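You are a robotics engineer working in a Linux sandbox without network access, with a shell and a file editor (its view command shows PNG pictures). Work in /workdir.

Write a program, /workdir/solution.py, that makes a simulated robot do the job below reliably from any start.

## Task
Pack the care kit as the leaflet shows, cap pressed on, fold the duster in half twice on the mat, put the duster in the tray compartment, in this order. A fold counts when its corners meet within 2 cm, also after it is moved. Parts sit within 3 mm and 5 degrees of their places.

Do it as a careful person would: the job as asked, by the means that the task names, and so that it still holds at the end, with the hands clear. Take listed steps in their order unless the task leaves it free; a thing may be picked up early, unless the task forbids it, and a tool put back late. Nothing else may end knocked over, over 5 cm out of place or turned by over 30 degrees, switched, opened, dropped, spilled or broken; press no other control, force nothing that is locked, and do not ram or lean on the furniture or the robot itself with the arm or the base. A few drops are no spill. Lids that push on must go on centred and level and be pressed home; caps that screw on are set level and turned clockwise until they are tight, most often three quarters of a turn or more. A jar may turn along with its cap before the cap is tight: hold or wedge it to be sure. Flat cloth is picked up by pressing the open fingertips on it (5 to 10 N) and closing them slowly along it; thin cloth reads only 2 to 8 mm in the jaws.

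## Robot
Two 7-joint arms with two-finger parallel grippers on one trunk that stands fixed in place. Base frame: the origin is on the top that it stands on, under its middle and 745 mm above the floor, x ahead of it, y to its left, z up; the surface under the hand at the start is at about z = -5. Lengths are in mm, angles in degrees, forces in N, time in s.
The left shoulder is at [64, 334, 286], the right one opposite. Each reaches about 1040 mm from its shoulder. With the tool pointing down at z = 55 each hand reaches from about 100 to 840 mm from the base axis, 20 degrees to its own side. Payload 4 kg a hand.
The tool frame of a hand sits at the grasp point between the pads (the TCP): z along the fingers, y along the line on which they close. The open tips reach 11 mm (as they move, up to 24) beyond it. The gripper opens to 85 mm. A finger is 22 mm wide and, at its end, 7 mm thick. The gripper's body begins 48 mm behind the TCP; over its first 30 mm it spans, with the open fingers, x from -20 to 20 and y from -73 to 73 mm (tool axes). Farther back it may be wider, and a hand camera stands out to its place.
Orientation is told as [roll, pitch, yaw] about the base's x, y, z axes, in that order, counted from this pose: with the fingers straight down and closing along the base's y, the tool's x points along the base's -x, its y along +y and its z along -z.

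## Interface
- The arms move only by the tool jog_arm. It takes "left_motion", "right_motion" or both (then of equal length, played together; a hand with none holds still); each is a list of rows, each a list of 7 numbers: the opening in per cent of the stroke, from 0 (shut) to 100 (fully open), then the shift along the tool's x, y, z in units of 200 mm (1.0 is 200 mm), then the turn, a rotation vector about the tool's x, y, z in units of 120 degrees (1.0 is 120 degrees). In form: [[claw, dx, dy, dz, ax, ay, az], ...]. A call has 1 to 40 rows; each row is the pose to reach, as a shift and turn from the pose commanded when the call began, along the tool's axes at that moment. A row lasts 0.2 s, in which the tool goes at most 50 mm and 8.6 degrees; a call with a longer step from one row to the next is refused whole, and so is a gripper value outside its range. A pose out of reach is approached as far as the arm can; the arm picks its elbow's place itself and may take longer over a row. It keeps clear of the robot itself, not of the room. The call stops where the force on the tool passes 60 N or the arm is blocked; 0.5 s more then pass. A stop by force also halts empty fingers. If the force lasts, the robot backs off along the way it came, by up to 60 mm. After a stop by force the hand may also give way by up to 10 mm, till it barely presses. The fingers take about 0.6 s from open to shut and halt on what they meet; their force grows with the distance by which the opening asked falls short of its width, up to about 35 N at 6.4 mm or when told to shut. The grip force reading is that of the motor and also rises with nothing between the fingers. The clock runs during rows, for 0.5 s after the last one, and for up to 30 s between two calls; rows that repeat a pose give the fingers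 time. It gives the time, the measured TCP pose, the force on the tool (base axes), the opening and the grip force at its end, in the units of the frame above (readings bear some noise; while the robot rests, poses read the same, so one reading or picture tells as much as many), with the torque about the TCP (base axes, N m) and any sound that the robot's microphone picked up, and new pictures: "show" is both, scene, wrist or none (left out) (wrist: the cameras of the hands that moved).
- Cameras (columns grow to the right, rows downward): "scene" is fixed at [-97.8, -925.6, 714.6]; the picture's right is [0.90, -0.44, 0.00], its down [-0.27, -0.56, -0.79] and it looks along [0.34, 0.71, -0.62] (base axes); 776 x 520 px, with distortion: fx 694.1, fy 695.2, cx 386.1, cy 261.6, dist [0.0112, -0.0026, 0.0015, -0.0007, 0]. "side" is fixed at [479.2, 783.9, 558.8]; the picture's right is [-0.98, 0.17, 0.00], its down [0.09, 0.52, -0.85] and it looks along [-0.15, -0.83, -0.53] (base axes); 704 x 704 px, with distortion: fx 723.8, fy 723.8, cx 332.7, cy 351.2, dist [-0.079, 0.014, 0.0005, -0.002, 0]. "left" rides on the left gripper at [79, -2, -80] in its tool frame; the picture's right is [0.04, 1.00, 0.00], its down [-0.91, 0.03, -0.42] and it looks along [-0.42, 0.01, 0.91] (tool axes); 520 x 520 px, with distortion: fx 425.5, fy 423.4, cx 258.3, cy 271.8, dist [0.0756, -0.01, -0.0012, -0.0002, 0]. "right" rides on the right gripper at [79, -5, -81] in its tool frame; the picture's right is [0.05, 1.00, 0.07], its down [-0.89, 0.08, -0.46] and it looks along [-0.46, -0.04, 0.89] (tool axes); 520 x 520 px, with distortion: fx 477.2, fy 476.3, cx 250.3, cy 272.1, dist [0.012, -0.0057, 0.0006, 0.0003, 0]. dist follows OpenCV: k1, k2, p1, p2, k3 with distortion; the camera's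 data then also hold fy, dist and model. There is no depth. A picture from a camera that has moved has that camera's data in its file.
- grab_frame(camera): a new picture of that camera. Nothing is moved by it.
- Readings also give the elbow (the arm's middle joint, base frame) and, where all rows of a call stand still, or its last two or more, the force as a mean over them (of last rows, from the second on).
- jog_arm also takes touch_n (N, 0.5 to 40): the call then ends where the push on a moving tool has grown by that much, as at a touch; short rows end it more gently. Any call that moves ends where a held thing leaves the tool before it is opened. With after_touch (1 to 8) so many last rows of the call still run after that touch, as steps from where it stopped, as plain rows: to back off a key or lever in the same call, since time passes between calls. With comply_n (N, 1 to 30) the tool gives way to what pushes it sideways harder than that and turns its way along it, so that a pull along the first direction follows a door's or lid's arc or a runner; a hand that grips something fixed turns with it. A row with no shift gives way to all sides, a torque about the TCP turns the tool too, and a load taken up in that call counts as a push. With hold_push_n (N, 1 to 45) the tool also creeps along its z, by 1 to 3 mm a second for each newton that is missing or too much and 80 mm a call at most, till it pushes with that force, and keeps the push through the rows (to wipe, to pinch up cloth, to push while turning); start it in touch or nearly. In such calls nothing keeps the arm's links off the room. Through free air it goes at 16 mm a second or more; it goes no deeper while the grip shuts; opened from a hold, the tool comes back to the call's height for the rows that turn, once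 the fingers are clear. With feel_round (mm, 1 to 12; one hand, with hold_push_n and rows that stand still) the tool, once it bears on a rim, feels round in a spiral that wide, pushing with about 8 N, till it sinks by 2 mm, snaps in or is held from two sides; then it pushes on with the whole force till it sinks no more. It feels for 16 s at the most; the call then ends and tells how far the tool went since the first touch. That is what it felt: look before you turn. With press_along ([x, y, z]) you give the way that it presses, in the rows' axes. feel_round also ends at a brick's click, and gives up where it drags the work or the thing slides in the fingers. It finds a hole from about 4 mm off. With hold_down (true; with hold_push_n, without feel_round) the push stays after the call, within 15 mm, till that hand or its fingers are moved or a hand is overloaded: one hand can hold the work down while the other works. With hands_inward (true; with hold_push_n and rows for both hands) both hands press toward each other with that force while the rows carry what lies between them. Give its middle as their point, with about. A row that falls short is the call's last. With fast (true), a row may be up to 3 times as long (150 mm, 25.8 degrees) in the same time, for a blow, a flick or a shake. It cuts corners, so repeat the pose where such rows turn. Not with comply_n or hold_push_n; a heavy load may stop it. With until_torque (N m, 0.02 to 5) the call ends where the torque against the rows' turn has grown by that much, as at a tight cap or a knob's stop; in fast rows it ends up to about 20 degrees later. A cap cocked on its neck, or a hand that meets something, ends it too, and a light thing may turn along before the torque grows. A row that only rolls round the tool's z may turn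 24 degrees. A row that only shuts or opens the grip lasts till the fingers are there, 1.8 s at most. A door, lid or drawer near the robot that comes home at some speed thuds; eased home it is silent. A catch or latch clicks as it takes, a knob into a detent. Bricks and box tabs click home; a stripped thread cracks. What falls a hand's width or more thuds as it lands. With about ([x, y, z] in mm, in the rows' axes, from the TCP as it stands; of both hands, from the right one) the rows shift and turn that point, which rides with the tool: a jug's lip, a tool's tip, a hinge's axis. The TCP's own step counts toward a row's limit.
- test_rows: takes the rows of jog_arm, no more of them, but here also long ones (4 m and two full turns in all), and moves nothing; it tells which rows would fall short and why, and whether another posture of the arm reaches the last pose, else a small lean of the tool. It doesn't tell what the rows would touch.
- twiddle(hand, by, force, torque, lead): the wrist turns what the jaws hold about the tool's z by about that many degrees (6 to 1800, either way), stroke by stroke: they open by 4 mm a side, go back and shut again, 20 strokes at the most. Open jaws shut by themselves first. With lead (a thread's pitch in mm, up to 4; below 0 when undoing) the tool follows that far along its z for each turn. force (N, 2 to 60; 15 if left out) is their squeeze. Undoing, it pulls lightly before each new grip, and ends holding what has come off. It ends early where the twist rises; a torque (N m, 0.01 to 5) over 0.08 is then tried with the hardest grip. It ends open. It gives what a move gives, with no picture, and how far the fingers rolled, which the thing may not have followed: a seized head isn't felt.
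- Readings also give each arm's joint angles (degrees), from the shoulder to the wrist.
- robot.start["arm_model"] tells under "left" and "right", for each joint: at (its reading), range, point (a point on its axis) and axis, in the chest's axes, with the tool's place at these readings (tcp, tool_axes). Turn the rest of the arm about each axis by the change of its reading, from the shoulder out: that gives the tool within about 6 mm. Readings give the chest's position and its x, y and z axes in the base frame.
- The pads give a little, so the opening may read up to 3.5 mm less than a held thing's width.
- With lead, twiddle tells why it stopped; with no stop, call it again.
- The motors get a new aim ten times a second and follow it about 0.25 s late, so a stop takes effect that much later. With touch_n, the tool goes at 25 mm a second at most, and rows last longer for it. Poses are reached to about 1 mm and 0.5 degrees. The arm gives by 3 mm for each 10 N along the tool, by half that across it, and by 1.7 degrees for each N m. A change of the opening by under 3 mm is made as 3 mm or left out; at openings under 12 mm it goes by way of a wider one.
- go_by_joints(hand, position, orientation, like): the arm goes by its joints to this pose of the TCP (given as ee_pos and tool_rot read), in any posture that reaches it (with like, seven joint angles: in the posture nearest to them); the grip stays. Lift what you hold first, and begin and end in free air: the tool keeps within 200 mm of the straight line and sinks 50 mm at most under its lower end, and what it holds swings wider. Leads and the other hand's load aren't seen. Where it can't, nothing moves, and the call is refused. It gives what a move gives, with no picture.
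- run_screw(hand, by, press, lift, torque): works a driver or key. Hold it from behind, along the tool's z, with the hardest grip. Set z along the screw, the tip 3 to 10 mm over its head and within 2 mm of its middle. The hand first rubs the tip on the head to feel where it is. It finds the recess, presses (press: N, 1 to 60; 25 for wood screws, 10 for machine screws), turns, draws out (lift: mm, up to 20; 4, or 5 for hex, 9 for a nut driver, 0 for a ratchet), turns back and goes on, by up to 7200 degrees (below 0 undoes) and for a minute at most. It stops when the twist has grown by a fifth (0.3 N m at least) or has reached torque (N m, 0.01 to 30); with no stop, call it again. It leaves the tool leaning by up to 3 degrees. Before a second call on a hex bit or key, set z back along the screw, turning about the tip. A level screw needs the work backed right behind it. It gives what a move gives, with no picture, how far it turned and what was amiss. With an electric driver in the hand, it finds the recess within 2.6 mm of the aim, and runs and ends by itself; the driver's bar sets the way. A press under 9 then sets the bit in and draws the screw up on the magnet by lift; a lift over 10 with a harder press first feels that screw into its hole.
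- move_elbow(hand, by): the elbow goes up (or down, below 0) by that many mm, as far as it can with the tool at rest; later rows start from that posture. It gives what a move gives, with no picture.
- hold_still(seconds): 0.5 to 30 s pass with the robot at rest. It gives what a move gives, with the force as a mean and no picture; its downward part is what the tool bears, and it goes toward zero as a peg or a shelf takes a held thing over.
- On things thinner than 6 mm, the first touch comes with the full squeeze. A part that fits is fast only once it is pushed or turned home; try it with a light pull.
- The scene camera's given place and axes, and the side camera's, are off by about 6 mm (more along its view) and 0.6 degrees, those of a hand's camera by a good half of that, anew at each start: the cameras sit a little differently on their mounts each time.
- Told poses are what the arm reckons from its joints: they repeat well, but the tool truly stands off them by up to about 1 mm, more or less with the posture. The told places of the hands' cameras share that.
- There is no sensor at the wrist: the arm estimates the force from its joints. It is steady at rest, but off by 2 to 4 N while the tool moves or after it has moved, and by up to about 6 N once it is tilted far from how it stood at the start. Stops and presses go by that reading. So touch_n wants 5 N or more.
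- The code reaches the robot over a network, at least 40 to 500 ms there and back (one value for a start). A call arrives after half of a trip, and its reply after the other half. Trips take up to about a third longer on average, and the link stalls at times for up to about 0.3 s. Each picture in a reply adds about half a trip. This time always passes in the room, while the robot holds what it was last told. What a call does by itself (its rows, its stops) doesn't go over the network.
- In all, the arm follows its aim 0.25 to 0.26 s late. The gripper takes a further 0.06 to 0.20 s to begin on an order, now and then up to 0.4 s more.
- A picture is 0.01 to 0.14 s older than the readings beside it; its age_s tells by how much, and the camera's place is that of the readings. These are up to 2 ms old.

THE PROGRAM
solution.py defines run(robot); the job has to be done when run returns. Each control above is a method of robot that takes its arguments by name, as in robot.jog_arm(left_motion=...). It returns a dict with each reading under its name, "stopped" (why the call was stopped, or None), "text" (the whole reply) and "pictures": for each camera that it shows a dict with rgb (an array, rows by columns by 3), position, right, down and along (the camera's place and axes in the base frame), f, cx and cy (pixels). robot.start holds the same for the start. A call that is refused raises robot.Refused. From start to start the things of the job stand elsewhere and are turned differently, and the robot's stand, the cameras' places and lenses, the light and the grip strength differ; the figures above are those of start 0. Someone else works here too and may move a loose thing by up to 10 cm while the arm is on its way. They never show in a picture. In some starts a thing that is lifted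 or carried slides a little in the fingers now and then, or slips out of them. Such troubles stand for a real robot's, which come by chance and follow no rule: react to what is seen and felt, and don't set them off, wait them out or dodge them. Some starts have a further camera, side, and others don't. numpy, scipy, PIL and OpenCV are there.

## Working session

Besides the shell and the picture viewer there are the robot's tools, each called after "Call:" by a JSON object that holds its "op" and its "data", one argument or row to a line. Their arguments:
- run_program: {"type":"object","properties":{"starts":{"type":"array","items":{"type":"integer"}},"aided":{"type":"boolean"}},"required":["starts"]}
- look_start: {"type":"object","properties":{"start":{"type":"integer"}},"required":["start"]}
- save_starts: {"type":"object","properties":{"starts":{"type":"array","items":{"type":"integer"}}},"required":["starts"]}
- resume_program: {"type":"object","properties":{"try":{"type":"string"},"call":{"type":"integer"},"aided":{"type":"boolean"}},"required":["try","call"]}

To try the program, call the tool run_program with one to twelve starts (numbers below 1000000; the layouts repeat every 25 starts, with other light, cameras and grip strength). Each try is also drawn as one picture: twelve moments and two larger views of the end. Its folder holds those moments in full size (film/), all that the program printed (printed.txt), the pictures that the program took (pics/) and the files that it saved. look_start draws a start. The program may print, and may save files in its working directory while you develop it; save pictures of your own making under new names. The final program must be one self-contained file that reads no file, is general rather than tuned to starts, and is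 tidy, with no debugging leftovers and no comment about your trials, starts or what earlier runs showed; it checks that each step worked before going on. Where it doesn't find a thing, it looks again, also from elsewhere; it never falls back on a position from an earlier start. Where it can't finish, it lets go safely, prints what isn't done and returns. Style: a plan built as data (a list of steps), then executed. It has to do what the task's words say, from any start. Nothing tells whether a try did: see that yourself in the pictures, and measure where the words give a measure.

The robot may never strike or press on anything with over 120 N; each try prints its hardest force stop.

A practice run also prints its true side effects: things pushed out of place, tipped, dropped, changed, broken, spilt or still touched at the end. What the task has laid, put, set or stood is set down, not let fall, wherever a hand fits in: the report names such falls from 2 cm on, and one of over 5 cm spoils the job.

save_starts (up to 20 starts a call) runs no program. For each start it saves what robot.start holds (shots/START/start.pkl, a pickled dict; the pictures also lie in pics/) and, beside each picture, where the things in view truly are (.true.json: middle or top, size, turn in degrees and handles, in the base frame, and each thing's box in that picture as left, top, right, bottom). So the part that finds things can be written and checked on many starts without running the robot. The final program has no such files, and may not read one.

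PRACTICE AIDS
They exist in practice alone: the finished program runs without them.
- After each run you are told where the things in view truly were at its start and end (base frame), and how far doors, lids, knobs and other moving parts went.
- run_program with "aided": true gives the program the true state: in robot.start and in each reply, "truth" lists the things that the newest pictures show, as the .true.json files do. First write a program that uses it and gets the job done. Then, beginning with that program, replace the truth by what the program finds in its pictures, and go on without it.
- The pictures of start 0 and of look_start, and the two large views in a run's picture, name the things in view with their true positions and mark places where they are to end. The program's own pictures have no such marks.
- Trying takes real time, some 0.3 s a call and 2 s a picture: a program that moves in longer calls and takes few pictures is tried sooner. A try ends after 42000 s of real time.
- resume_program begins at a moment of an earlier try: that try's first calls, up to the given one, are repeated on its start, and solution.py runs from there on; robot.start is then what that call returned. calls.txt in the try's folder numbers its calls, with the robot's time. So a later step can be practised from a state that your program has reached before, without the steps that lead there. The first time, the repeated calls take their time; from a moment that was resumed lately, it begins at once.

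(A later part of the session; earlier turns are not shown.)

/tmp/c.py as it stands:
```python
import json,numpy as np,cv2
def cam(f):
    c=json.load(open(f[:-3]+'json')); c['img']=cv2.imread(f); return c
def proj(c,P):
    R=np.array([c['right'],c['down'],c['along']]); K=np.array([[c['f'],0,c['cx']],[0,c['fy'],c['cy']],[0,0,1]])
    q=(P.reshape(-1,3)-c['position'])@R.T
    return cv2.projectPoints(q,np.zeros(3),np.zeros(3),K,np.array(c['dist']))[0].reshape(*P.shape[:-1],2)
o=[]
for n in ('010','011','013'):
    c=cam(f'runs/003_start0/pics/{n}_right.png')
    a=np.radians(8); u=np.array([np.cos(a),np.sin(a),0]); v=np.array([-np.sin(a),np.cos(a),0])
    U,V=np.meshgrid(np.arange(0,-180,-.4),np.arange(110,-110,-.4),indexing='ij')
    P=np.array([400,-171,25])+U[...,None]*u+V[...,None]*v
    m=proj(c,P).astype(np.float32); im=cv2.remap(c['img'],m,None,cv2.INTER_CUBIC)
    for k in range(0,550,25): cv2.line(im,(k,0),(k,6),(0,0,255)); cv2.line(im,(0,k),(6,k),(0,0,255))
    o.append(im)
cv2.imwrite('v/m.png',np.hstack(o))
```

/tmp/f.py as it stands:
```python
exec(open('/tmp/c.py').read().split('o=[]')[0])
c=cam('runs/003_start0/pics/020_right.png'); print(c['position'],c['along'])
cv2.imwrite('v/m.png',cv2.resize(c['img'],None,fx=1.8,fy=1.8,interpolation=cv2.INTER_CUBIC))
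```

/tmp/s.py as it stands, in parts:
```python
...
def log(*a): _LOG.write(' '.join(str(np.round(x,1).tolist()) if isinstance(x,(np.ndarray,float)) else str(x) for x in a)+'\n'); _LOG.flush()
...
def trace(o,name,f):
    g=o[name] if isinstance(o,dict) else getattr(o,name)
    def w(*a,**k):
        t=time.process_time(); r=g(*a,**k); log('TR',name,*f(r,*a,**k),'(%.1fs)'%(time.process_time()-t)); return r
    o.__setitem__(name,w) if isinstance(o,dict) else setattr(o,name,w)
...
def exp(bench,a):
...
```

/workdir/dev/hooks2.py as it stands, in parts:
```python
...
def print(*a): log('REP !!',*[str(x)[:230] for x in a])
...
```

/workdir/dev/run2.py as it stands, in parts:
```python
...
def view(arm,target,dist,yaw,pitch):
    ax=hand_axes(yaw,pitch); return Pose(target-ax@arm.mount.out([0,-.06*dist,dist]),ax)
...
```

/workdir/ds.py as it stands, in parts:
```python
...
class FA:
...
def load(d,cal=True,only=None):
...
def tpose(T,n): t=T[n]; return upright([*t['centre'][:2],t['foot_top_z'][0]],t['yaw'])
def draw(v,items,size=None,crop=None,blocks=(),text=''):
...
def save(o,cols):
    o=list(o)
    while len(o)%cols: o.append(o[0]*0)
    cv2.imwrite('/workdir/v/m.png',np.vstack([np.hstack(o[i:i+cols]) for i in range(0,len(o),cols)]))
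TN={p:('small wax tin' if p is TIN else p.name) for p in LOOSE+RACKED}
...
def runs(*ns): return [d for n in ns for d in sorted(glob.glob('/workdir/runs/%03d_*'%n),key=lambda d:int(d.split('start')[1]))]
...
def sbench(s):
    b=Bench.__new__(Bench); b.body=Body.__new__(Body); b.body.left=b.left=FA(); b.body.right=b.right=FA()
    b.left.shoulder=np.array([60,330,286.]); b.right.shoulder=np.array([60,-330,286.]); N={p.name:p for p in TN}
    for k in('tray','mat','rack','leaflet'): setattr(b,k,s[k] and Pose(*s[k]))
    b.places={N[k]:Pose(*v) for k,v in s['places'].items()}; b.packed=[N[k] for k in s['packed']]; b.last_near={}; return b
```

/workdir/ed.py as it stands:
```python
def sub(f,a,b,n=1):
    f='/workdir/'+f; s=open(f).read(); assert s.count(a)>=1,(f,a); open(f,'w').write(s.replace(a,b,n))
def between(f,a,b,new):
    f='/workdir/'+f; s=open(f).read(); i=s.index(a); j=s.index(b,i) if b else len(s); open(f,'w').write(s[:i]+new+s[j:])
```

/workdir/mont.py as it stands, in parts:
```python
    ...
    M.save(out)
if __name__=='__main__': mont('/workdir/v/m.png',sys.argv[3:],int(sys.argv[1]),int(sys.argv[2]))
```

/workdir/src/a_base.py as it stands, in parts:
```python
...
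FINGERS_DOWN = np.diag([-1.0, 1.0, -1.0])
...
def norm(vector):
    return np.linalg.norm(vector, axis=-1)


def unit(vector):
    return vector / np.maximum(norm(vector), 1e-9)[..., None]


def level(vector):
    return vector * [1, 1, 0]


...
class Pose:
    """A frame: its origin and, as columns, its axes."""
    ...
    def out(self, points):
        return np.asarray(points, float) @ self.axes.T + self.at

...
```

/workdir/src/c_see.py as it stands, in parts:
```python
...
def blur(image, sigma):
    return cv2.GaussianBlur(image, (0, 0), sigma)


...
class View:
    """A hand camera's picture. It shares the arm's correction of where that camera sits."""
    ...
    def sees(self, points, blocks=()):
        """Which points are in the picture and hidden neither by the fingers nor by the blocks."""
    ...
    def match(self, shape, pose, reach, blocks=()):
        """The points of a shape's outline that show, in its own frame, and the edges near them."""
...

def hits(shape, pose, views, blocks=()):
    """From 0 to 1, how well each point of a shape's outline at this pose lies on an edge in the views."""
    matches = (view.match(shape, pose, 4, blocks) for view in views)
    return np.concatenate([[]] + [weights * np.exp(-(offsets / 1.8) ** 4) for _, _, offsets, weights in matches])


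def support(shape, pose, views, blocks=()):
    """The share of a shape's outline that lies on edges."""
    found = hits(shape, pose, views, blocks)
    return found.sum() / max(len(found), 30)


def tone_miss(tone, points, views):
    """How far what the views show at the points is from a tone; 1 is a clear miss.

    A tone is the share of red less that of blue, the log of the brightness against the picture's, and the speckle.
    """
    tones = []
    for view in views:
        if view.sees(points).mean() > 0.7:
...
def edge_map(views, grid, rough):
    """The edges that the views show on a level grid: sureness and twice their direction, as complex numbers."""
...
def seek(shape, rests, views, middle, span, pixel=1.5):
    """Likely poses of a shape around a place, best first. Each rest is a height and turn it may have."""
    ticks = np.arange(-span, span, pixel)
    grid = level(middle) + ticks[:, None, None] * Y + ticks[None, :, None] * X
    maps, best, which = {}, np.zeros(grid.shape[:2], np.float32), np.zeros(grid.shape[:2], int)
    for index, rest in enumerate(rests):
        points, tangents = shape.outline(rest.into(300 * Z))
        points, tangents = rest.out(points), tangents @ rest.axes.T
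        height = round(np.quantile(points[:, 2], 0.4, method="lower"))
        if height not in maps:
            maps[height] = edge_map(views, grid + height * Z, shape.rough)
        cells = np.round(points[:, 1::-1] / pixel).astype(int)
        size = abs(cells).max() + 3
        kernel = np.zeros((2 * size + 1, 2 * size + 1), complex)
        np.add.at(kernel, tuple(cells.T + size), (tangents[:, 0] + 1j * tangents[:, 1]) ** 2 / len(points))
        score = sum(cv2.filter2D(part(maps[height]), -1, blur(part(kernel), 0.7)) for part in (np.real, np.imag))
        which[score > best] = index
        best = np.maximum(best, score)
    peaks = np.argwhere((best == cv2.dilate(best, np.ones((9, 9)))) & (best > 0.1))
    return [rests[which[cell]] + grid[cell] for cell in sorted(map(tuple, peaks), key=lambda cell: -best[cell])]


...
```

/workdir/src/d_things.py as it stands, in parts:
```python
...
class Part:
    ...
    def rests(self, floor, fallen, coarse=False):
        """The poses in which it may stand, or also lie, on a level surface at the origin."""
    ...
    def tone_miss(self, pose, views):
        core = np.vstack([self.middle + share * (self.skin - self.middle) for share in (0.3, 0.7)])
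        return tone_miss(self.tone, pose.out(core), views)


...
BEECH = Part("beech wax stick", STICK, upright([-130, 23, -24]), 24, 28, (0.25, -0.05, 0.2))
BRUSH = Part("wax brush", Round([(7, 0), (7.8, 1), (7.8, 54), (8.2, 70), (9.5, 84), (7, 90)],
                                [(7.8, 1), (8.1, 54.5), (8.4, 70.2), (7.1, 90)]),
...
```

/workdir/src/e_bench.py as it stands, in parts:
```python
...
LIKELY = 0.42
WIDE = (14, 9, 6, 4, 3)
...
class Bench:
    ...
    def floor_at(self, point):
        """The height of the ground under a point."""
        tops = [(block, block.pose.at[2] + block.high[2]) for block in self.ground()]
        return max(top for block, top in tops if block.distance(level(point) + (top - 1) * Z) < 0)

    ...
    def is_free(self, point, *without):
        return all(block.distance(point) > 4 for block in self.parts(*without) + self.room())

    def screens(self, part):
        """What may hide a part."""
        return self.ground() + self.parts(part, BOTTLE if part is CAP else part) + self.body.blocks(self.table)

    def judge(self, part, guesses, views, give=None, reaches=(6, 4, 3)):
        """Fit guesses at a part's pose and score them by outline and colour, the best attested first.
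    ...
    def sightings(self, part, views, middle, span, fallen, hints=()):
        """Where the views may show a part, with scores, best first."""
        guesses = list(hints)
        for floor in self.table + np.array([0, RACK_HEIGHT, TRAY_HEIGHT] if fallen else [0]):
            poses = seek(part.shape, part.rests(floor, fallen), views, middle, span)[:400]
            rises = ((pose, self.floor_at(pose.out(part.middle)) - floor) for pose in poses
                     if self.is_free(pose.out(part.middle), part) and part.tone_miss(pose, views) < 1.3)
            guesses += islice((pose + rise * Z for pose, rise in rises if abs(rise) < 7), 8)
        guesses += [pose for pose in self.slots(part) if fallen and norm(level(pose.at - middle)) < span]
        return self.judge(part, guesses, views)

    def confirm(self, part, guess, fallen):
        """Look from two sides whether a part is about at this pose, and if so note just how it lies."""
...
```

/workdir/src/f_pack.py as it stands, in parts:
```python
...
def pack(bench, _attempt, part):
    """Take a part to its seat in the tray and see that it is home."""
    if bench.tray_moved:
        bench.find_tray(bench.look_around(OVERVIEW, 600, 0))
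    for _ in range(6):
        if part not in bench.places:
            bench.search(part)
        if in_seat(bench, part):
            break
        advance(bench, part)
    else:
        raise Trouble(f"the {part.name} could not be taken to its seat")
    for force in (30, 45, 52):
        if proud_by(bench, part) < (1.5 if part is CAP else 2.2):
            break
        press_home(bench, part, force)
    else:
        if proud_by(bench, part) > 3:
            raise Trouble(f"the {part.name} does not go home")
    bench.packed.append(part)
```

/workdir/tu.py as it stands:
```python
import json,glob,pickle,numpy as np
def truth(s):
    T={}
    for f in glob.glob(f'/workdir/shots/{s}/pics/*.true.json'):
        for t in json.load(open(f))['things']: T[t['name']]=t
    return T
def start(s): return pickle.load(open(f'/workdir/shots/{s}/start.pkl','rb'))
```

```bash
cd /workdir && python3 - <<'E'
import pickle,cv2,numpy as np
D=pickle.load(open('runs/073_start63/data.pkl','rb'))
print(len(D),D[0].keys())
idx=[i for i,d in enumerate(D) if 'search/surveys' in d['tag']][:3]+[i for i,d in enumerate(D) if 'approach' in d['tag']][-1:]
print(idx)
cv2.imwrite('v/m.png',np.hstack([cv2.resize(cv2.imdecode(D[i]['pic']['rgb'],1)[...,::-1][130:390,130:390] if k<3 else cv2.imdecode(D[i]['pic']['rgb'],1)[...,::-1],(360,360)) for k,i in enumerate(idx)]))
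E
cat dev/hooks2.py | head -60; cat fake.py | head -40
```

```text
498 dict_keys(['tag', 'n', 'pic', 'truth', 'hand', 'cam', 'reply'])
[66, 67, 68, 497]

import builtins, traceback, sys
DATA=[]; TN={p:('small wax tin' if p is TIN else p.name) for p in LOOSE+RACKED}
def print(*a): log('REP !!',*[str(x)[:230] for x in a])
def _stack(): return '/'.join(f.name for f in traceback.extract_stack()[:-2] if f.name not in('<module>','run','carry_out','_run','w','_look','<genexpr>','look_at','_co','_judge') and 'solution' in f.filename)
def _look(self):
    Spy.tag=_stack(); p=self.body.robot.grab_frame(camera=self.name)['pictures'][self.name]
    DATA.append(dict(tag=Spy.tag,n=Body.n,pic={**p,'rgb':cv2.imencode('.png',p['rgb'])[1]},truth=Spy.last.get('truth'),hand=self.name,cam=(self.camera_error.at,self.camera_error.axes),
        reply={k:v for k,v in self.body.reply.items() if k.startswith(('left_','right_'))}))
    return View(self,p)
Arm.look=_look
def terr(part,pose):
    t=TRUTH.get(TN[part])
    return (pose.out(part.middle)-t['centre'],'tilt',round(np.degrees(np.arccos(np.clip(pose.axes[2,2],-1,1)))),t['tilt']) if t else (pose.out(part.middle),'tilt',round(np.degrees(np.arccos(np.clip(pose.axes[2,2],-1,1)))))
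def trace(o,name,f):
    g=o[name] if isinstance(o,dict) else getattr(o,name)
    def w(*a,**k):
        t=time.process_time(); r=g(*a,**k); log('TR',name,*f(r,*a,**k),'(%.1fs)'%(time.process_time()-t)); return r
    o.__setitem__(name,w) if isinstance(o,dict) else setattr(o,name,w)
G_=globals()
trace(Bench,'judge',lambda r,b,p,*a,**k:(_stack().split('/')[-2:],p.name,[round(float(x[1]),2) for x in r[:3]],*(terr(p,r[0][0]) if r else ())))
trace(G_,'plan_transfer',lambda r,b,p,*a:(p.name,)+((r.cost,'pitch',round(np.degrees(np.arctan2(r.grip.axes[2,0],-r.grip.axes[2,2])))) if r else (None,)))
trace(G_,'grip_seen',lambda r,p,g,v,*a:(p.name,(g@r.inverse()).at,spin_of((g@r.inverse()).axes),round(support(p.shape,v.tool@r.inverse(),[v]),2)*100,*terr(p,v.tool@r.inverse())))
trace(G_,'proud_by',lambda r,b,p:(p.name,r,TRUTH and TRUTH[TN[p]]['foot_top_z'][0]-TRUTH['wooden tray']['foot_top_z'][1]-p.seat.at[2]))
def _P(p): return None if p is None else (p.at,p.axes)
def dump_state(b):
    return dict(n=Body.n,**{k:_P(getattr(b,k)) for k in('tray','mat','rack','leaflet')},places={p.name:_P(q) for p,q in b.places.items()},packed=[p.name for p in b.packed],cam=[_P(b.left.camera_error),_P(b.right.camera_error)],searching=b.searching,tcp=b.right.pose.at)
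def load_state(b,s):
    N={p.name:p for p in TN}
    for k in('tray','mat','rack','leaflet'): setattr(b,k,s[k] and Pose(*s[k]))
    b.places={N[k]:Pose(*v) for k,v in s['places'].items()}; b.packed=[N[k] for k in s['packed']]; b.searching=s['searching']
    b.left.camera_error,b.right.camera_error=[Pose(*c) for c in s['cam']]
STATES={}
_carry=carry_out
def _co(b,step):
    STATES[step.name]=dump_state(b); log('REP STEP',step.name,'#%d'%Body.n); return _carry(b,step)
carry_out=_co
_run=run
def run(robot):
    try: _run(Spy(robot))
    except Exception: log('REP CRASH',traceback.format_exc()[-900:])
    finally: pickle.dump(DATA,open('data.pkl','wb')); pickle.dump(STATES,open('states.pkl','wb')); log('REP END')
exec(open('/workdir/ds.py').read())
from tu import start
import copy
class FR:
    class Refused(Exception): pass
    def __init__(s,n): s.start=start(n); s.r={k:v for k,v in s.start.items() if k!='pictures'}; s.r.update(stopped=None,text=''); s.log=[]; s.b=None
    def grab_frame(s,camera): return s.start
    def setp(s,h,p):
        a=getattr(s.b,h); s.r[h+'_ee_pos']=p.at; s.r[h+'_tool_rot']=Rotation.from_matrix(p.axes@FINGERS_DOWN).as_euler('xyz',degrees=True); s.r[h+'_joint angles']=a.joints_for(p); s.log.append((h,p))
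    def go_by_joints(s,hand,position,orientation,like):
        s.setp(hand,Pose(np.array(position),Rotation.from_euler('xyz',orientation,degrees=True).as_matrix()@FINGERS_DOWN)); return s.r
    def jog_arm(s,**k):
        for h in('left','right'):
            if h+'_motion' in k: a=getattr(s.b,h); s.setp(h,a.aim); s.r[h+'_finger_gap']=a.aim_gap
        return s.r
def tbench(n):
    r=FR(n); b=r.b=Bench(r); T=truth(n); z=T['mat']['top'][2]-3; c=T['tray compartment']
    b.tray=upright([*c['top'][:2],z+30],c['yaw']+90)@upright(-70*X); b.mat=upright(T['mat']['top'],T['mat']['yaw']+90)
    b.leaflet=tpose(T,'leaflet').turned(90*Z)@upright(-95*X) if 'leaflet' in T else b.mat@upright([197,-200,-3])
    S=[tpose(T,TN[p]) for p in RACKED]; b.rack=upright(level(np.mean([s.at for s in S],0))+(z+18)*Z,S[0].yaw+90)
    b.places={p:tpose(T,TN[p]) for p in TN}; b.searching=False; b.T=T
    return b
```

View /workdir/v/m.png

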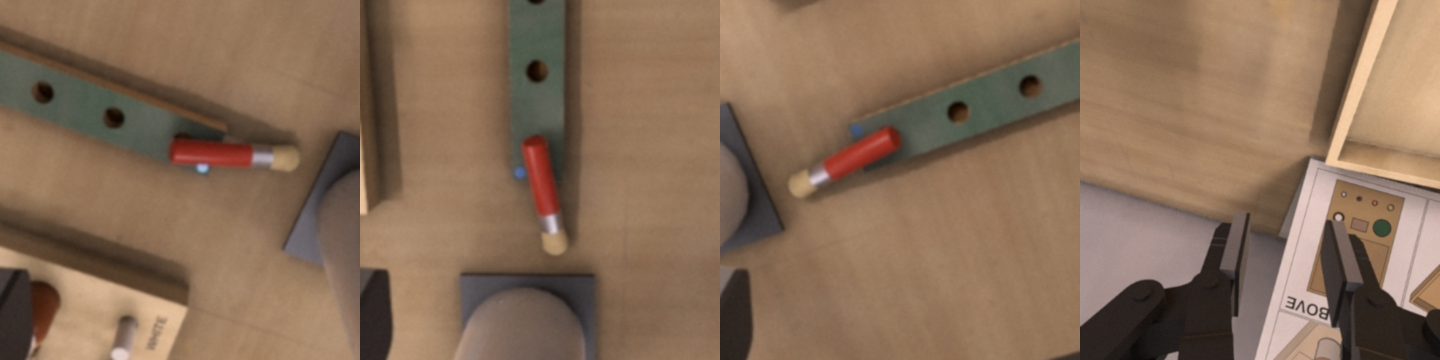

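```bash
cd /workdir && cat ds.py; for f in t28 t29 t30; do echo "== $f"; head -c 1100 $f.py; done; nproc; ls runs/*/data.pkl | wc -l; du -sh runs; df -h /workdir | tail -1
```

```text
import sys,pickle,glob,time; sys.path.insert(0,'/workdir')
for f in sorted(glob.glob('/workdir/src/[a-z]_*.py')): exec(compile(open(f).read(),f,'exec'))
np.set_printoptions(precision=2,suppress=True,linewidth=170)
class FA:
    def __init__(s): s.camera_error=upright(np.zeros(3)); s.name='right'
RUNS=sorted(glob.glob('/workdir/runs/032_*'),key=lambda d:int(d.split('start')[1]))
def load(d,cal=True,only=None):
    a=FA(); o=[]; T={}
    if cal: a.camera_error=Pose(*pickle.load(open(d+'/cal.pkl','rb'))['cam'])
    for e in pickle.load(open(d+'/data.pkl','rb')):
        T={**T,**{t['name']:t for t in e['truth'] or []}}
        if e['hand']!='right' or (only and not e['tag'].startswith(only)): continue
        r=e['reply']; a.pose=Pose(np.array(r['right_ee_pos']),Rotation.from_euler('xyz',r['right_tool_rot'],degrees=True).as_matrix()@FINGERS_DOWN); a.gap=r['right_finger_gap']
        v=View(a,{**e['pic'],'rgb':cv2.imdecode(e['pic']['rgb'],1)}); v.tag=e['tag']; v.T=T; v.e=e; o.append(v)
    return o
def ttray(T): t=T['wooden tray']; return upright([*t['centre'][:2],t['foot_top_z'][1]],t['yaw']+90)
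def tpose(T,n): t=T[n]; return upright([*t['centre'][:2],t['foot_top_z'][0]],t['yaw'])
def draw(v,items,size=None,crop=None,blocks=(),text=''):
    im=v.rgb[...,::-1].copy(); k=1; o=np.zeros(2)
    if crop is not None:
        c=v.project(crop[0]); r=crop[1]*v.focal[0]/norm(v.camera.at-crop[0]); k=size/2/r; o=c-r
    elif size: k=size/520
    size=size or 520
    im=cv2.warpAffine(im,np.array([[k,0,-k*o[0]],[0,k,-k*o[1]]]),(size,size),flags=cv2.INTER_CUBIC); im=np.clip(im*min(2,230/max(1,np.percentile(im,99))),0,255).astype(np.uint8)
    for j,(shape,pose) in enumerate(items):
        P=shape.outline(pose.into(v.camera.at))[0]; P=pose.out(P); P=P[v.sees(P,blocks)]
        for p in (v.project(P)-o)*k: cv2.circle(im,tuple((p*8).astype(int)),8,[(255,0,255),(0,255,0),(255,255,0),(0,0,255)][j%4],-1,cv2.LINE_AA,3)
    cv2.putText(im,text,(2,12),0,.42,(0,0,255),1); return im
def save(o,cols):
    o=list(o)
    while len(o)%cols: o.append(o[0]*0)
    cv2.imwrite('/workdir/v/m.png',np.vstack([np.hstack(o[i:i+cols]) for i in range(0,len(o),cols)]))
TN={p:('small wax tin' if p is TIN else p.name) for p in LOOSE+RACKED}
from tu import truth
def fbench(d):
    b=Bench.__new__(Bench); b.body=Body.__new__(Body); b.body.left=b.left=FA(); b.body.right=b.right=FA()
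    b.left.shoulder=np.array([60,330,286.]); b.right.shoulder=np.array([60,-330,286.])
    b.tray=Pose(*pickle.load(open(d+'/cal.pkl','rb'))['tray']); b.mat=b.rack=b.leaflet=None; b.places={}; b.packed=[]
    return b
def runs(*ns): return [d for n in ns for d in sorted(glob.glob('/workdir/runs/%03d_*'%n),key=lambda d:int(d.split('start')[1]))]
def load2(d,pat=''):
    import re; o=[]; T={}
    for e in pickle.load(open(d+'/data.pkl','rb')):
        T={**T,**{t['name']:t for t in e['truth'] or []}}
        if not re.search(pat,e['tag']): continue
        a=FA(); h=a.name=e['hand']; a.camera_error=Pose(*e['cam']); r=e['reply']
        a.pose=Pose(np.array(r[h+'_ee_pos']),Rotation.from_euler('xyz',r[h+'_tool_rot'],degrees=True).as_matrix()@FINGERS_DOWN); a.gap=r[h+'_finger_gap']
        v=View(a,{**e['pic'],'rgb':cv2.imdecode(e['pic']['rgb'],1)}); v.tag=e['tag']; v.T=T; v.n=e['n']; v.e=e; o.append(v)
    return o
def step_at(d,n):
    S=pickle.load(open(d+'/states.pkl','rb')); k=[k for k in S if S[k]['n']<n][-1]; return k,S[k]
def sbench(s):
    b=Bench.__new__(Bench); b.body=Body.__new__(Body); b.body.left=b.left=FA(); b.body.right=b.right=FA()
    b.left.shoulder=np.array([60,330,286.]); b.right.shoulder=np.array([60,-330,286.]); N={p.name:p for p in TN}
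    for k in('tray','mat','rack','leaflet'): setattr(b,k,s[k] and Pose(*s[k]))
    b.places={N[k]:Pose(*v) for k,v in s['places'].items()}; b.packed=[N[k] for k in s['packed']]; b.last_near={}; return b
== t28
import glob,re,numpy as np,sys
from scipy.spatial.transform import Rotation
for d in sorted(glob.glob('runs/05[2-9]_*')+glob.glob('runs/06[0-9]_*')+glob.glob('runs/07[0-9]_*')):
    if d[5:8]<sys.argv[1]: continue
    L=open(d+'/log.txt').read().split('\n')
    i=[i for i,l in enumerate(L) if 'PIC right fold_second/take' in l]
    if not i: continue
    i=i[0]; J=[l for l in L[i-1:i+6] if ' jog r' in l]; P=[[eval(x) for x in re.findall(r'\[[^\]]*\]',l)[:3]] for l in J]
    lean=[round(np.degrees(np.arccos(Rotation.from_euler('xyz',p[1],degrees=True).as_matrix()[2,2]))) for p in P]
    t=[l for l in L[i:] if l.startswith('REP > twice')]
    if not t: continue
    c=np.array(eval(re.search(r'\[\[.*?\]\]',t[0])[0])); o=[l for l in L if l.startswith('REP >  once')]; 
    print(d[5:].replace('_start',':'),lean[2],[re.search(r'gap (\S+ \S+)',l)[1] for l in J[:3:2]],c[:,1],re.search(r' d (\S+)',t[0])[1],o and np.array(eval(re.search(r'\[\[.*?\]\]',o[-1])[0]))[:,1],o and re.search(r' d (\S+)',o[-1])[1])
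== t29
from ds import *
import re
for d in runs(52,54,65):
    V=load2(d,'stow/check_unmoved')
    if not V: continue
    v=V[0]; L=open(d+'/log.txt').read()
    # crease frame from the tool pose
    best=None
    for yaw in (90,-90):
        t=Hold(None,0,yaw).tool(MAT_SCOOP.lines(upright(0*Z))[0]+55*Z,70); c=v.tool@t.inverse()
        if c.axes[2,2]>.99: best=upright(c.at,c.yaw)
    o=[]
    for y in (-50,-25,0,25,50):
        xs=np.arange(0,45,.5); P=best.out(np.c_[xs,0*xs+y,0*xs+8]); col=sample(v.soft,v.project(P))+15; ye=(col[:,0]>col[:,2])&v.sees(P)
        o.append(xs[ye].max() if ye.any() and v.sees(P).all() else np.nan)
    t=re.findall(r'REP > twice (\d+) \S+ d \[\S+,(\S+)\]',L)
    print(d[5:],np.array(o),best.into(v.camera.at).round(),t[0][1],'gap',re.findall(r'scoop (?:um\S+ )?([\d.]+)',L)[-1],t[-1][0])
== t30
from fake import *
for lean in (30,40,45,50,55):
  o=[]
  for n in range(25):
    b=tbench(n); b.packed=list(LOOSE+RACKED); b.cloth=hem_by_rim(b)@upright([-3,DUSTER_HALF-2,2])
    crease=on_mat(b,FOLDED/2,FLAP-DUSTER_HALF,-90); z=max(7.5*sin(lean),14*sin(lean)-6*cos(lean))
    S=Scoop(lean,((30,z+6,70),(30,z,70),(0,z,70),(0,z+4,0))); L=S.lines(crease)
    e=max(min(b.right.slack(Hold(b.right,0,y).tool(l,70)) for l in L) for y in(90,-90))
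    o.append('%.0f'%e)
  print(lean,round(z,1),'clear %.1f'%b.right.clearance([Hold(b.right,0,90).tool(L[1],70)],b.ground()[3:],70),*o)
2
190
8.7G	runs
/dev/vda        252G   11G   71G  13% /
```

```bash
cd /workdir && cat > t33.py <<'E'
from ds import *
import re
# index of picture groups with the part they are about
G=[]
for d in runs(34,37,54,58,65,73):
    try: D=pickle.load(open(d+'/data.pkl','rb')); S=pickle.load(open(d+'/states.pkl','rb'))
    except Exception as e: print(d,e); continue
    byn={e['n']:e for e in D}; T={}; TT={}
    for e in D: T={**T,**{t['name']:t for t in e['truth'] or []}}; TT[e['n']]=T
    cur=[]; cnt={}
    for l in open(d+'/log.txt'):
        m=re.match(r'#(\d+) PIC right (\S+)',l)
        if m:
            if cur and byn[cur[-1]]['tag']!=m[2]: cur=[]
            cur.append(int(m[1]))
        m=re.match(r"TR judge \[.*?\] ([a-z ]+) \[",l)
        if m and cur:
            tag=byn[cur[0]]['tag']; kind=[k for k in('confirm','approach','proud_by','look_around','surveys') if k in tag]
            if kind and 'search' in tag or kind and kind[0]!='look_around':
                k=[k for k in S if S[k]['n']<cur[0]][-1]; s=dict(S[k])
                if s['rack'] is None:
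                    nx=[x for x in S.values() if x['rack'] is not None]
                    if nx: s['rack']=nx[0]['rack']; s['places']={n:p for n,p in nx[0]['places'].items() if 'stick' in n or 'brush' in n}
                cnt[kind[0],m[1]]=cnt.get((kind[0],m[1]),0)+1
                if s['rack'] is not None and cnt[kind[0],m[1]]<=(14 if kind[0]=='confirm' else 3):
                    G.append(dict(d=d[14:].replace('_start',':'),kind=kind[0],part=m[1],E=[byn[n] for n in cur],T=TT[cur[-1]],s=s,tag=tag))
            cur=[]
pickle.dump(G,open('/tmp/G.pkl','wb'))
from collections import Counter
print(Counter((g['kind'],'search' in g['tag']) for g in G))
print(Counter((g['kind'],g['part']) for g in G if 'search' in g['tag']))
print(G[0]['T']['wax brush'])
E
timeout 550 python3 t33.py
```

```text
Counter({('approach', False): 344, ('proud_by', False): 314, ('confirm', False): 172, ('confirm', True): 73, ('surveys', True): 25, ('look_around', True): 10})
Counter({('confirm', 'bottle cap'): 23, ('confirm', 'oil bottle'): 21, ('confirm', 'wax brush'): 16, ('surveys', 'oil bottle'): 8, ('confirm', 'cork block'): 6, ('surveys', 'bottle cap'): 6, ('surveys', 'cork block'): 4, ('look_around', 'oil bottle'): 4, ('surveys', 'wax brush'): 4, ('confirm', 'wax tin'): 3, ('confirm', 'beech wax stick'): 3, ('look_around', 'bottle cap'): 3, ('look_around', 'wax brush'): 3, ('surveys', 'wax tin'): 2, ('confirm', 'walnut wax stick'): 1, ('surveys', 'beech wax stick'): 1})
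{'name': 'wax brush', 'centre': [241.0, -361.0, 48.0], 'size': [19.0, 19.0, 90.0], 'yaw': -92.0, 'tilt': 0, 'foot_top_z': [3.0, 93.0]}
```

```bash
cd /workdir && cat > t34.py <<'E'
from ds import *
from multiprocessing import Pool
cv2.setNumThreads(1)
G=pickle.load(open('/tmp/G.pkl','rb')); N={p.name:p for p in TN}
def views(g):
    o=[]
    for e in g['E']:
        a=FA(); a.camera_error=Pose(*e['cam']); r=e['reply']; h='right'
        a.pose=Pose(np.array(r[h+'_ee_pos']),Rotation.from_euler('xyz',r[h+'_tool_rot'],degrees=True).as_matrix()@FINGERS_DOWN); a.gap=r[h+'_finger_gap']
        o.append(View(a,{**e['pic'],'rgb':cv2.imdecode(e['pic']['rgb'],1)}))
    return o
def target(V):
    A=[np.eye(3)-np.outer(*[unit(v.told.axes@(Z-.08*Y))]*2) for v in V]
    return np.linalg.lstsq(sum(A),sum(a@v.told.at for a,v in zip(A,V)),rcond=None)[0] if len(V)>1 else V[0].told.out(250*(Z-.08*Y))
def one(i):
    g=G[i]; V=views(g); p=N[g['part']]; b=sbench(g['s']); was=b.places.pop(p,None); t=g['T'][TN[p]]; c=np.array(t['centre']); fallen='search' in g['tag']
    err=lambda q:round(norm(q.out(p.middle)-c),1)
    if g['kind']=='confirm':
        m=target(V); guess=b.judge(p,[r+level(m) for r in p.rests(b.floor_at(m),fallen,True)],V)[0][0]
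        it=iter([V,[]]); b.look_at=lambda*a,**k:next(it); J=[]; j=b.judge
        def jj(*a,**k): r=j(*a,**k); J.extend(r); return r
        b.judge=jj; global LIKELY; L,LIKELY=LIKELY,-9; b.confirm(p,guess,fallen); LIKELY=L
        q=b.places[p]; return i,err(q),[s for x,s in J if x is q][0],round(norm(level(m-c))),t['tilt']
    if g['kind'] in('surveys','look_around'):
        m,span=(target(V),230) if g['kind']=='surveys' else (b.right.shoulder+300*X,620)
        S=b.sightings(p,V,m,span,True); U=[]
        for q,s in S:
            if all(norm(q.at-u.at)>20 for u,_ in U): U.append((q,s))
        k=[k for k,(q,s) in enumerate(U) if err(q)<25]
        return i,k[0] if k else -1,U[k[0]][1] if k else 0,round(max([s for q,s in U if err(q)>25],default=0),2),t['tilt'],sum(v.sees(c[None])[0] for v in V)
    if t['tilt']<3:
        q,s=b.judge(p,[tpose(g['T'],TN[p])],V,*([(0.6,0.6,3,1,1,1)] if g['kind']=='proud_by' else [None,WIDE]))[0]; return i,err(q),s
    return i,0,1
if __name__=='__main__':
    K=sys.argv[1].split(',')
    R=Pool(2).map(one,[i for i,g in enumerate(G) if g['kind'] in K],4)
    pickle.dump(R,open('/tmp/R.pkl','wb'))
    for k in K:
        print(k)
        for n in N:
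            r=[x for x in R if G[x[0]]['kind']==k and G[x[0]]['part']==n]
            if not r: continue
            if k in('surveys','look_around'): print(' ',n,*['%d:r%d %.2f/%.2f t%d v%d;'%x for x in r]); continue
            ok=sorted(x[2] for x in r if x[1]<4); bad=sorted((x for x in r if x[1]>=4),key=lambda x:-x[2])
            print(' ',n,len(ok),'low',np.array(ok[:4]),'med %.2f'%np.median(ok),'| bad',len(bad),*['%d:e%.0f %.2f'%x[:3]+str(x[3:]).replace(' ','') for x in bad[:5]])
E
export OMP_NUM_THREADS=1 OPENBLAS_NUM_THREADS=1; time timeout 570 python3 t34.py confirm,surveys,look_around,approach,proud_by
```

```text
multiprocessing.pool.RemoteTraceback: 
"""
Traceback (most recent call last):
  File "/workdir/t34.py", line 23, in one
    q=b.places[p]; return i,err(q),[s for x,s in J if x is q][0],round(norm(level(m-c))),t['tilt']
      ~~~~~~~~^^^
KeyError: Part(name='beech wax stick', shape=<ds.Round object at 0x7fe69f81ee40>, seat=Pose(at=array([-130.,   23.,  -24.]), axes=array([[1., 0., 0.],
       [0., 1., 0.],
       [0., 0., 1.]])), depth=24, overlap=28, tone=(0.25, -0.05, 0.2))
"""

The above exception was the direct cause of the following exception:

Traceback (most recent call last):
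  File "/workdir/t34.py", line 36, in <module>
    R=Pool(2).map(one,[i for i,g in enumerate(G) if g['kind'] in K],4)
KeyError: Part(name='beech wax stick', shape=<ds.Round object at 0x7fe69f0aa9f0>, seat=Pose(at=array([-130.,   23.,  -24.]), axes=array([[1., 0., 0.],
       [0., 1., 0.],
       [0., 0., 1.]])), depth=24, overlap=28, tone=(0.25, -0.05, 0.2))

real	4m15.071s
user	8m7.801s
sys	0m3.857s
```

```bash
cd /workdir && sed -i 's/global LIKELY; L,LIKELY=LIKELY,-9; b.confirm(p,guess,fallen); LIKELY=L/import ds; ds.LIKELY=-9; b.confirm(p,guess,fallen); ds.LIKELY=LIKELY/' t34.py; export OMP_NUM_THREADS=1 OPENBLAS_NUM_THREADS=1; time timeout 570 python3 t34.py confirm,surveys,look_around,approach,proud_by 2>&1 | tail -50
```

```text
confirm
  wax tin 47 low [0.67 0.67 0.68 0.68] med 0.77 | bad 0
  cork block 50 low [0.84 0.86 0.87 0.87] med 0.94 | bad 0
  oil bottle 61 low [0.49 0.5  0.5  0.5 ] med 0.60 | bad 1 560:e347 0.06(347,0)
  bottle cap 53 low [0.7  0.73 0.74 0.75] med 0.82 | bad 13 585:e1014 0.40(676,90) 576:e1014 0.39(676,90) 577:e1189 0.31(916,90) 574:e1012 0.28(695,90) 583:e1007 0.27(665,90)
  walnut wax stick 1 low [0.82] med 0.82 | bad 0
  beech wax stick 2 low [0.67 0.79] med 0.73 | bad 1 134:e10 0.24(6,23)
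  wax brush 2 low [0.54 0.71] med 0.63 | bad 14 878:e166 0.41(196,109) 893:e256 0.39(276,109) 886:e14 0.38(35,109) 883:e226 0.37(284,109) 891:e237 0.37(250,109)
surveys
  wax tin 187:r0 0.77/0.28 t0 v3; 816:r0 0.78/0.29 t0 v3;
  cork block 299:r0 0.83/0.44 t0 v3; 488:r0 0.83/0.41 t0 v3; 491:r0 0.96/0.40 t0 v3; 767:r0 0.96/0.35 t0 v3;
  oil bottle 194:r0 0.67/0.23 t0 v3; 443:r0 0.44/0.22 t90 v3; 445:r0 0.44/0.30 t90 v3; 447:r0 0.47/0.26 t90 v3; 516:r0 0.69/0.23 t0 v3; 662:r0 0.72/0.37 t0 v3; 665:r0 0.70/0.24 t0 v3; 823:r0 0.58/-0.09 t0 v3;
  bottle cap 280:r0 0.79/0.21 t0 v3; 521:r0 0.63/0.04 t180 v3; 524:r0 0.40/0.15 t90 v3; 570:r-1 0.00/0.18 t90 v0; 579:r-1 0.00/0.18 t90 v0; 588:r-1 0.00/0.15 t90 v0;
  beech wax stick 427:r0 0.52/0.32 t0 v3;
  wax brush 803:r0 0.38/0.36 t1 v3; 876:r7 0.20/0.41 t109 v3; 888:r6 0.20/0.41 t109 v3; 895:r5 0.28/0.47 t109 v3;
look_around
  oil bottle 410:r0 0.13/0.13 t0 v2; 559:r1 0.15/0.21 t0 v4; 809:r-1 0.00/0.04 t0 v4; 810:r-1 0.00/-0.04 t0 v4;
  bottle cap 572:r-1 0.00/0.22 t90 v3; 575:r-1 0.00/0.17 t90 v3; 581:r-1 0.00/0.21 t90 v3;
  wax brush 880:r-1 0.00/0.28 t109 v4; 884:r-1 0.00/0.44 t109 v5; 892:r-1 0.00/0.28 t109 v4;
approach
  wax tin 47 low [0.16 0.63 0.63 0.63] med 0.74 | bad 0
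  cork block 45 low [0.84 0.85 0.85 0.86] med 0.94 | bad 0
  oil bottle 46 low [0.38 0.39 0.49 0.49] med 0.63 | bad 0
  bottle cap 47 low [0.44 0.64 0.66 0.68] med 0.80 | bad 0
  white wax stick 36 low [0.76 0.8  0.81 0.84] med 0.89 | bad 0
  walnut wax stick 40 low [0.59 0.59 0.61 0.68] med 0.78 | bad 0
  beech wax stick 38 low [0.6  0.68 0.72 0.75] med 0.86 | bad 0
  wax brush 44 low [0.49 0.52 0.55 0.56] med 0.68 | bad 1 65:e4 0.71()
proud_by
  wax tin 43 low [0.78 0.8  0.8  0.81] med 0.84 | bad 0
  cork block 39 low [0.81 0.89 0.89 0.9 ] med 0.93 | bad 0
  oil bottle 39 low [0.56 0.58 0.58 0.6 ] med 0.67 | bad 0
  bottle cap 45 low [0.8  0.82 0.83 0.83] med 0.86 | bad 0
  white wax stick 36 low [0.66 0.67 0.68 0.68] med 0.75 | bad 0
  walnut wax stick 36 low [0.76 0.77 0.77 0.78] med 0.84 | bad 0
  beech wax stick 35 low [0.59 0.61 0.61 0.62] med 0.74 | bad 0
  wax brush 41 low [0.47 0.52 0.54 0.54] med 0.62 | bad 0
real	4m51.735s
user	9m24.209s
sys	0m2.568s
```

```bash
cd /workdir && cat > t35.py <<'E'
from t34 import *
o=[]
for i in (410,559,809,810,803,134):
    g=G[i]; V=views(g); p=N[g['part']]; b=sbench(g['s']); b.places.pop(p,None); q=tpose(g['T'],TN[p]); c=q.out(p.middle)
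    W=[v for v in V if v.sees(c[None])[0]]
    print(i,g['d'],c,'tone %.2f'%p.tone_miss(q,V),[round(p.tone_miss(q,[v]),1) for v in W],'sup',[round(support(p.shape,q,[v],b.screens(p)),2) for v in W],'free',b.is_free(c,p))
    P=seek(p.shape,p.rests(b.table,False),V,b.right.shoulder+300*X,520); k=[k for k,x in enumerate(P) if norm(x.at-q.at)<12]; print('   seek rank',k,[P[j].at-q.at for j in k])
    o+=[draw(v,[(p.shape,q)],180,(c,70),b.screens(p),str(i)) for v in (W*4)[:4]]
save(o,8)
E
python3 t35.py | sed 's/np.float64//g'
```

```text
410 065:30 [ 574. -225.   40.] tone 0.68 [(0.9), (0.5)] sup [(0.54), (0.56)] free True
   seek rank [3] [array([ 5.5 , -1.  , -0.31])]
559 065:40 [ 611. -395.   34.] tone 0.69 [1.5, (0.8), (0.7), (0.6)] sup [(0.51), (0.63), (0.61), (0.72)] free True
   seek rank [8] [array([-1.5 , -6.5 , -0.84])]
809 073:59 [ 183. -347.   33.] tone 0.65 [(0.5), (0.6), (0.9), (1.0)] sup [(0.71), (0.69), (0.55), (0.68)] free True
   seek rank [9] [array([ 5.  , -6.5 , -0.29])]
810 073:59 [ 183. -347.   33.] tone 0.68 [(0.6), (0.7), (0.8), (0.8)] sup [(0.75), (0.59), (0.57), (0.6)] free True
   seek rank [11] [array([ 6.5 , -3.5 , -0.29])]
803 073:52 [ 299. -345.   52.] tone 0.80 [(0.8), (0.5), (0.8)] sup [(0.43), (0.52), (0.49)] free True
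   seek rank [] []
134 034:18 [ 327. -342.   26.] tone 0.24 [(0.3), (0.4)] sup [(0.05), (0.1)] free True
   seek rank [50, 87] [array([-2.5 , -7.  , -2.65]), array([-1.  ,  8.  , -2.65])]
```

View /workdir/v/m.png

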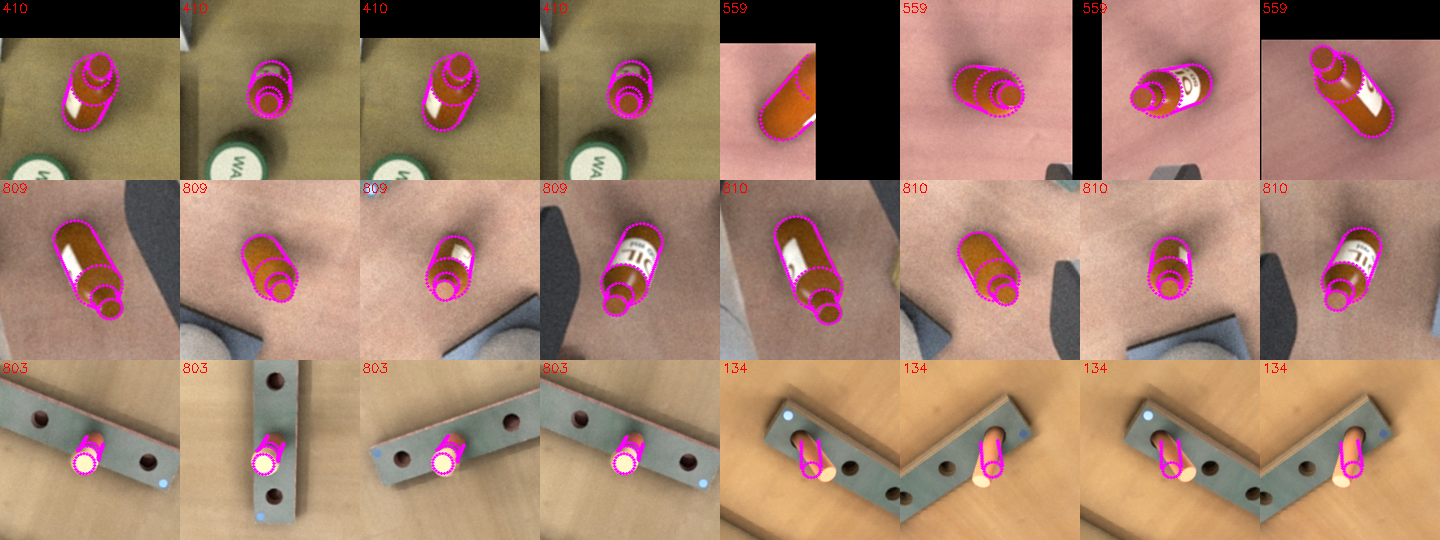

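```bash
cd /workdir && python3 - <<'E'
from ed import *
between('src/c_see.py','def hits(','def support(','''def hits(shape, pose, views, blocks=()):
    """From 0 to 1, how well each point of a shape's outline at this pose lies on an edge in the views.

    Where the edges found all run one way and the outline does not, they count for less.
    """
    found = [[]]
    for _, across, offsets, weights in (view.match(shape, pose, 4, blocks) for view in views):
        on_edge = weights * np.exp(-(offsets / 1.8) ** 4)
        found.append(on_edge * min(1, variety(across, on_edge) / variety(across, np.ones_like(on_edge))))
    return np.concatenate(found)


def variety(directions, weights):
    """Near 0 if the directions are all alike, 1 if they point evenly all round."""
    scatter = directions.T * weights @ directions + 0.1 * np.eye(2)
    return 2 * np.sqrt(np.linalg.det(scatter)) / np.trace(scatter)


''')
sub('src/e_bench.py','''        return self.judge(part, guesses, views)
''','''        return self.judge(part, guesses, views, reaches=WIDE)
''')
E
export OMP_NUM_THREADS=1 OPENBLAS_NUM_THREADS=1; time timeout 570 python3 t34.py surveys,look_around 2>&1 | tail -50
```

```text
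surveys
  wax tin 187:r0 0.77/0.28 t0 v3; 816:r0 0.78/0.26 t0 v3;
  cork block 299:r0 0.81/0.39 t0 v3; 488:r0 0.82/0.41 t0 v3; 491:r0 0.96/0.38 t0 v3; 767:r0 0.96/0.35 t0 v3;
  oil bottle 194:r0 0.64/0.07 t0 v3; 443:r0 0.39/0.19 t90 v3; 445:r0 0.40/0.24 t90 v3; 447:r0 0.42/0.21 t90 v3; 516:r0 0.67/0.22 t0 v3; 662:r0 0.70/0.07 t0 v3; 665:r0 0.66/0.06 t0 v3; 823:r0 0.57/-0.11 t0 v3;
  bottle cap 280:r0 0.78/0.11 t0 v3; 521:r0 0.61/0.03 t180 v3; 524:r0 0.56/0.08 t90 v3; 570:r-1 0.00/0.11 t90 v0; 579:r-1 0.00/0.09 t90 v0; 588:r-1 0.00/0.11 t90 v0;
  beech wax stick 427:r0 0.50/0.10 t0 v3;
  wax brush 803:r0 0.38/0.04 t1 v3; 876:r3 0.18/0.21 t109 v3; 888:r4 0.17/0.31 t109 v3; 895:r1 0.22/0.20 t109 v3;
look_around
  oil bottle 410:r0 0.44/0.01 t0 v2; 559:r0 0.55/0.19 t0 v4; 809:r-1 0.00/-0.06 t0 v4; 810:r-1 0.00/-0.15 t0 v4;
  bottle cap 572:r-1 0.00/0.15 t90 v3; 575:r-1 0.00/0.11 t90 v3; 581:r-1 0.00/0.20 t90 v3;
  wax brush 880:r-1 0.00/0.15 t109 v4; 884:r-1 0.00/0.31 t109 v5; 892:r-1 0.00/0.14 t109 v4;
real	2m22.411s
user	4m30.820s
sys	0m3.667s
```

```bash
cd /workdir && python3 - <<'E'
from ed import *
between('src/c_see.py','        height = round(np.quantile(points[:, 2], 0.4','        which[score > best]','''        turns = (tangents[:, 0] + 1j * tangents[:, 1]) ** 2
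        weights = 1 / (1 + np.real(turns * np.conj(turns.mean())))    # the rarer directions count for more
        lowest = np.quantile(points[:, 2], 0.4, method="lower")
        heights = np.round(lowest + np.maximum(points[:, 2] - lowest, 0) // 11.5 * 11.5)
        cells = np.round(points[:, 1::-1] / pixel).astype(int)
        size, score = abs(cells).max() + 3, 0
        for height in np.unique(heights):
            if height not in maps:
                maps[height] = edge_map(views, grid + height * Z, shape.rough)
            kernel = np.zeros((2 * size + 1, 2 * size + 1), complex)
            np.add.at(kernel, tuple(cells.T + size), (heights == height) * turns * weights / weights.sum())
            score += sum(cv2.filter2D(part(maps[height]), -1, blur(part(kernel), 0.7)) for part in (np.real, np.imag))
''')
E
export OMP_NUM_THREADS=1 OPENBLAS_NUM_THREADS=1; python3 t35.py | grep rank; time timeout 570 python3 t34.py surveys,look_around 2>&1 | tail -50
```

```text
   seek rank [0] [array([-0.5 , -1.  , -0.31])]
   seek rank [0] [array([ 1.5 ,  1.  , -0.84])]
   seek rank [0] [array([ 0.5 , -0.5 , -0.29])]
   seek rank [0] [array([ 0.5 ,  1.  , -0.29])]
   seek rank [] []
   seek rank [50, 87] [array([-2.5 , -7.  , -2.65]), array([-1.  ,  8.  , -2.65])]
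surveys
  wax tin 187:r0 0.77/0.28 t0 v3; 816:r0 0.78/0.26 t0 v3;
  cork block 299:r0 0.90/0.40 t0 v3; 488:r0 0.82/0.48 t0 v3; 491:r0 0.96/0.38 t0 v3; 767:r0 0.96/0.30 t0 v3;
  oil bottle 194:r0 0.64/0.07 t0 v3; 443:r0 0.39/0.22 t90 v3; 445:r0 0.40/0.24 t90 v3; 447:r0 0.42/0.24 t90 v3; 516:r0 0.67/0.22 t0 v3; 662:r0 0.70/0.05 t0 v3; 665:r0 0.66/0.06 t0 v3; 823:r0 0.57/0.15 t0 v3;
  bottle cap 280:r0 0.78/0.11 t0 v3; 521:r0 0.61/0.04 t180 v3; 524:r0 0.56/0.08 t90 v3; 570:r-1 0.00/0.11 t90 v0; 579:r-1 0.00/0.12 t90 v0; 588:r-1 0.00/0.11 t90 v0;
  beech wax stick 427:r0 0.50/0.30 t0 v3;
  wax brush 803:r0 0.38/0.03 t1 v3; 876:r2 0.18/0.21 t109 v3; 888:r2 0.17/0.20 t109 v3; 895:r1 0.22/0.20 t109 v3;
look_around
  oil bottle 410:r0 0.45/0.18 t0 v2; 559:r0 0.55/0.19 t0 v4; 809:r0 0.53/0.12 t0 v4; 810:r0 0.50/0.11 t0 v4;
  bottle cap 572:r-1 0.00/0.15 t90 v3; 575:r-1 0.00/0.11 t90 v3; 581:r-1 0.00/0.20 t90 v3;
  wax brush 880:r-1 0.00/0.15 t109 v4; 884:r-1 0.00/0.29 t109 v5; 892:r-1 0.00/0.14 t109 v4;
real	3m0.597s
user	5m43.980s
sys	0m3.788s
```

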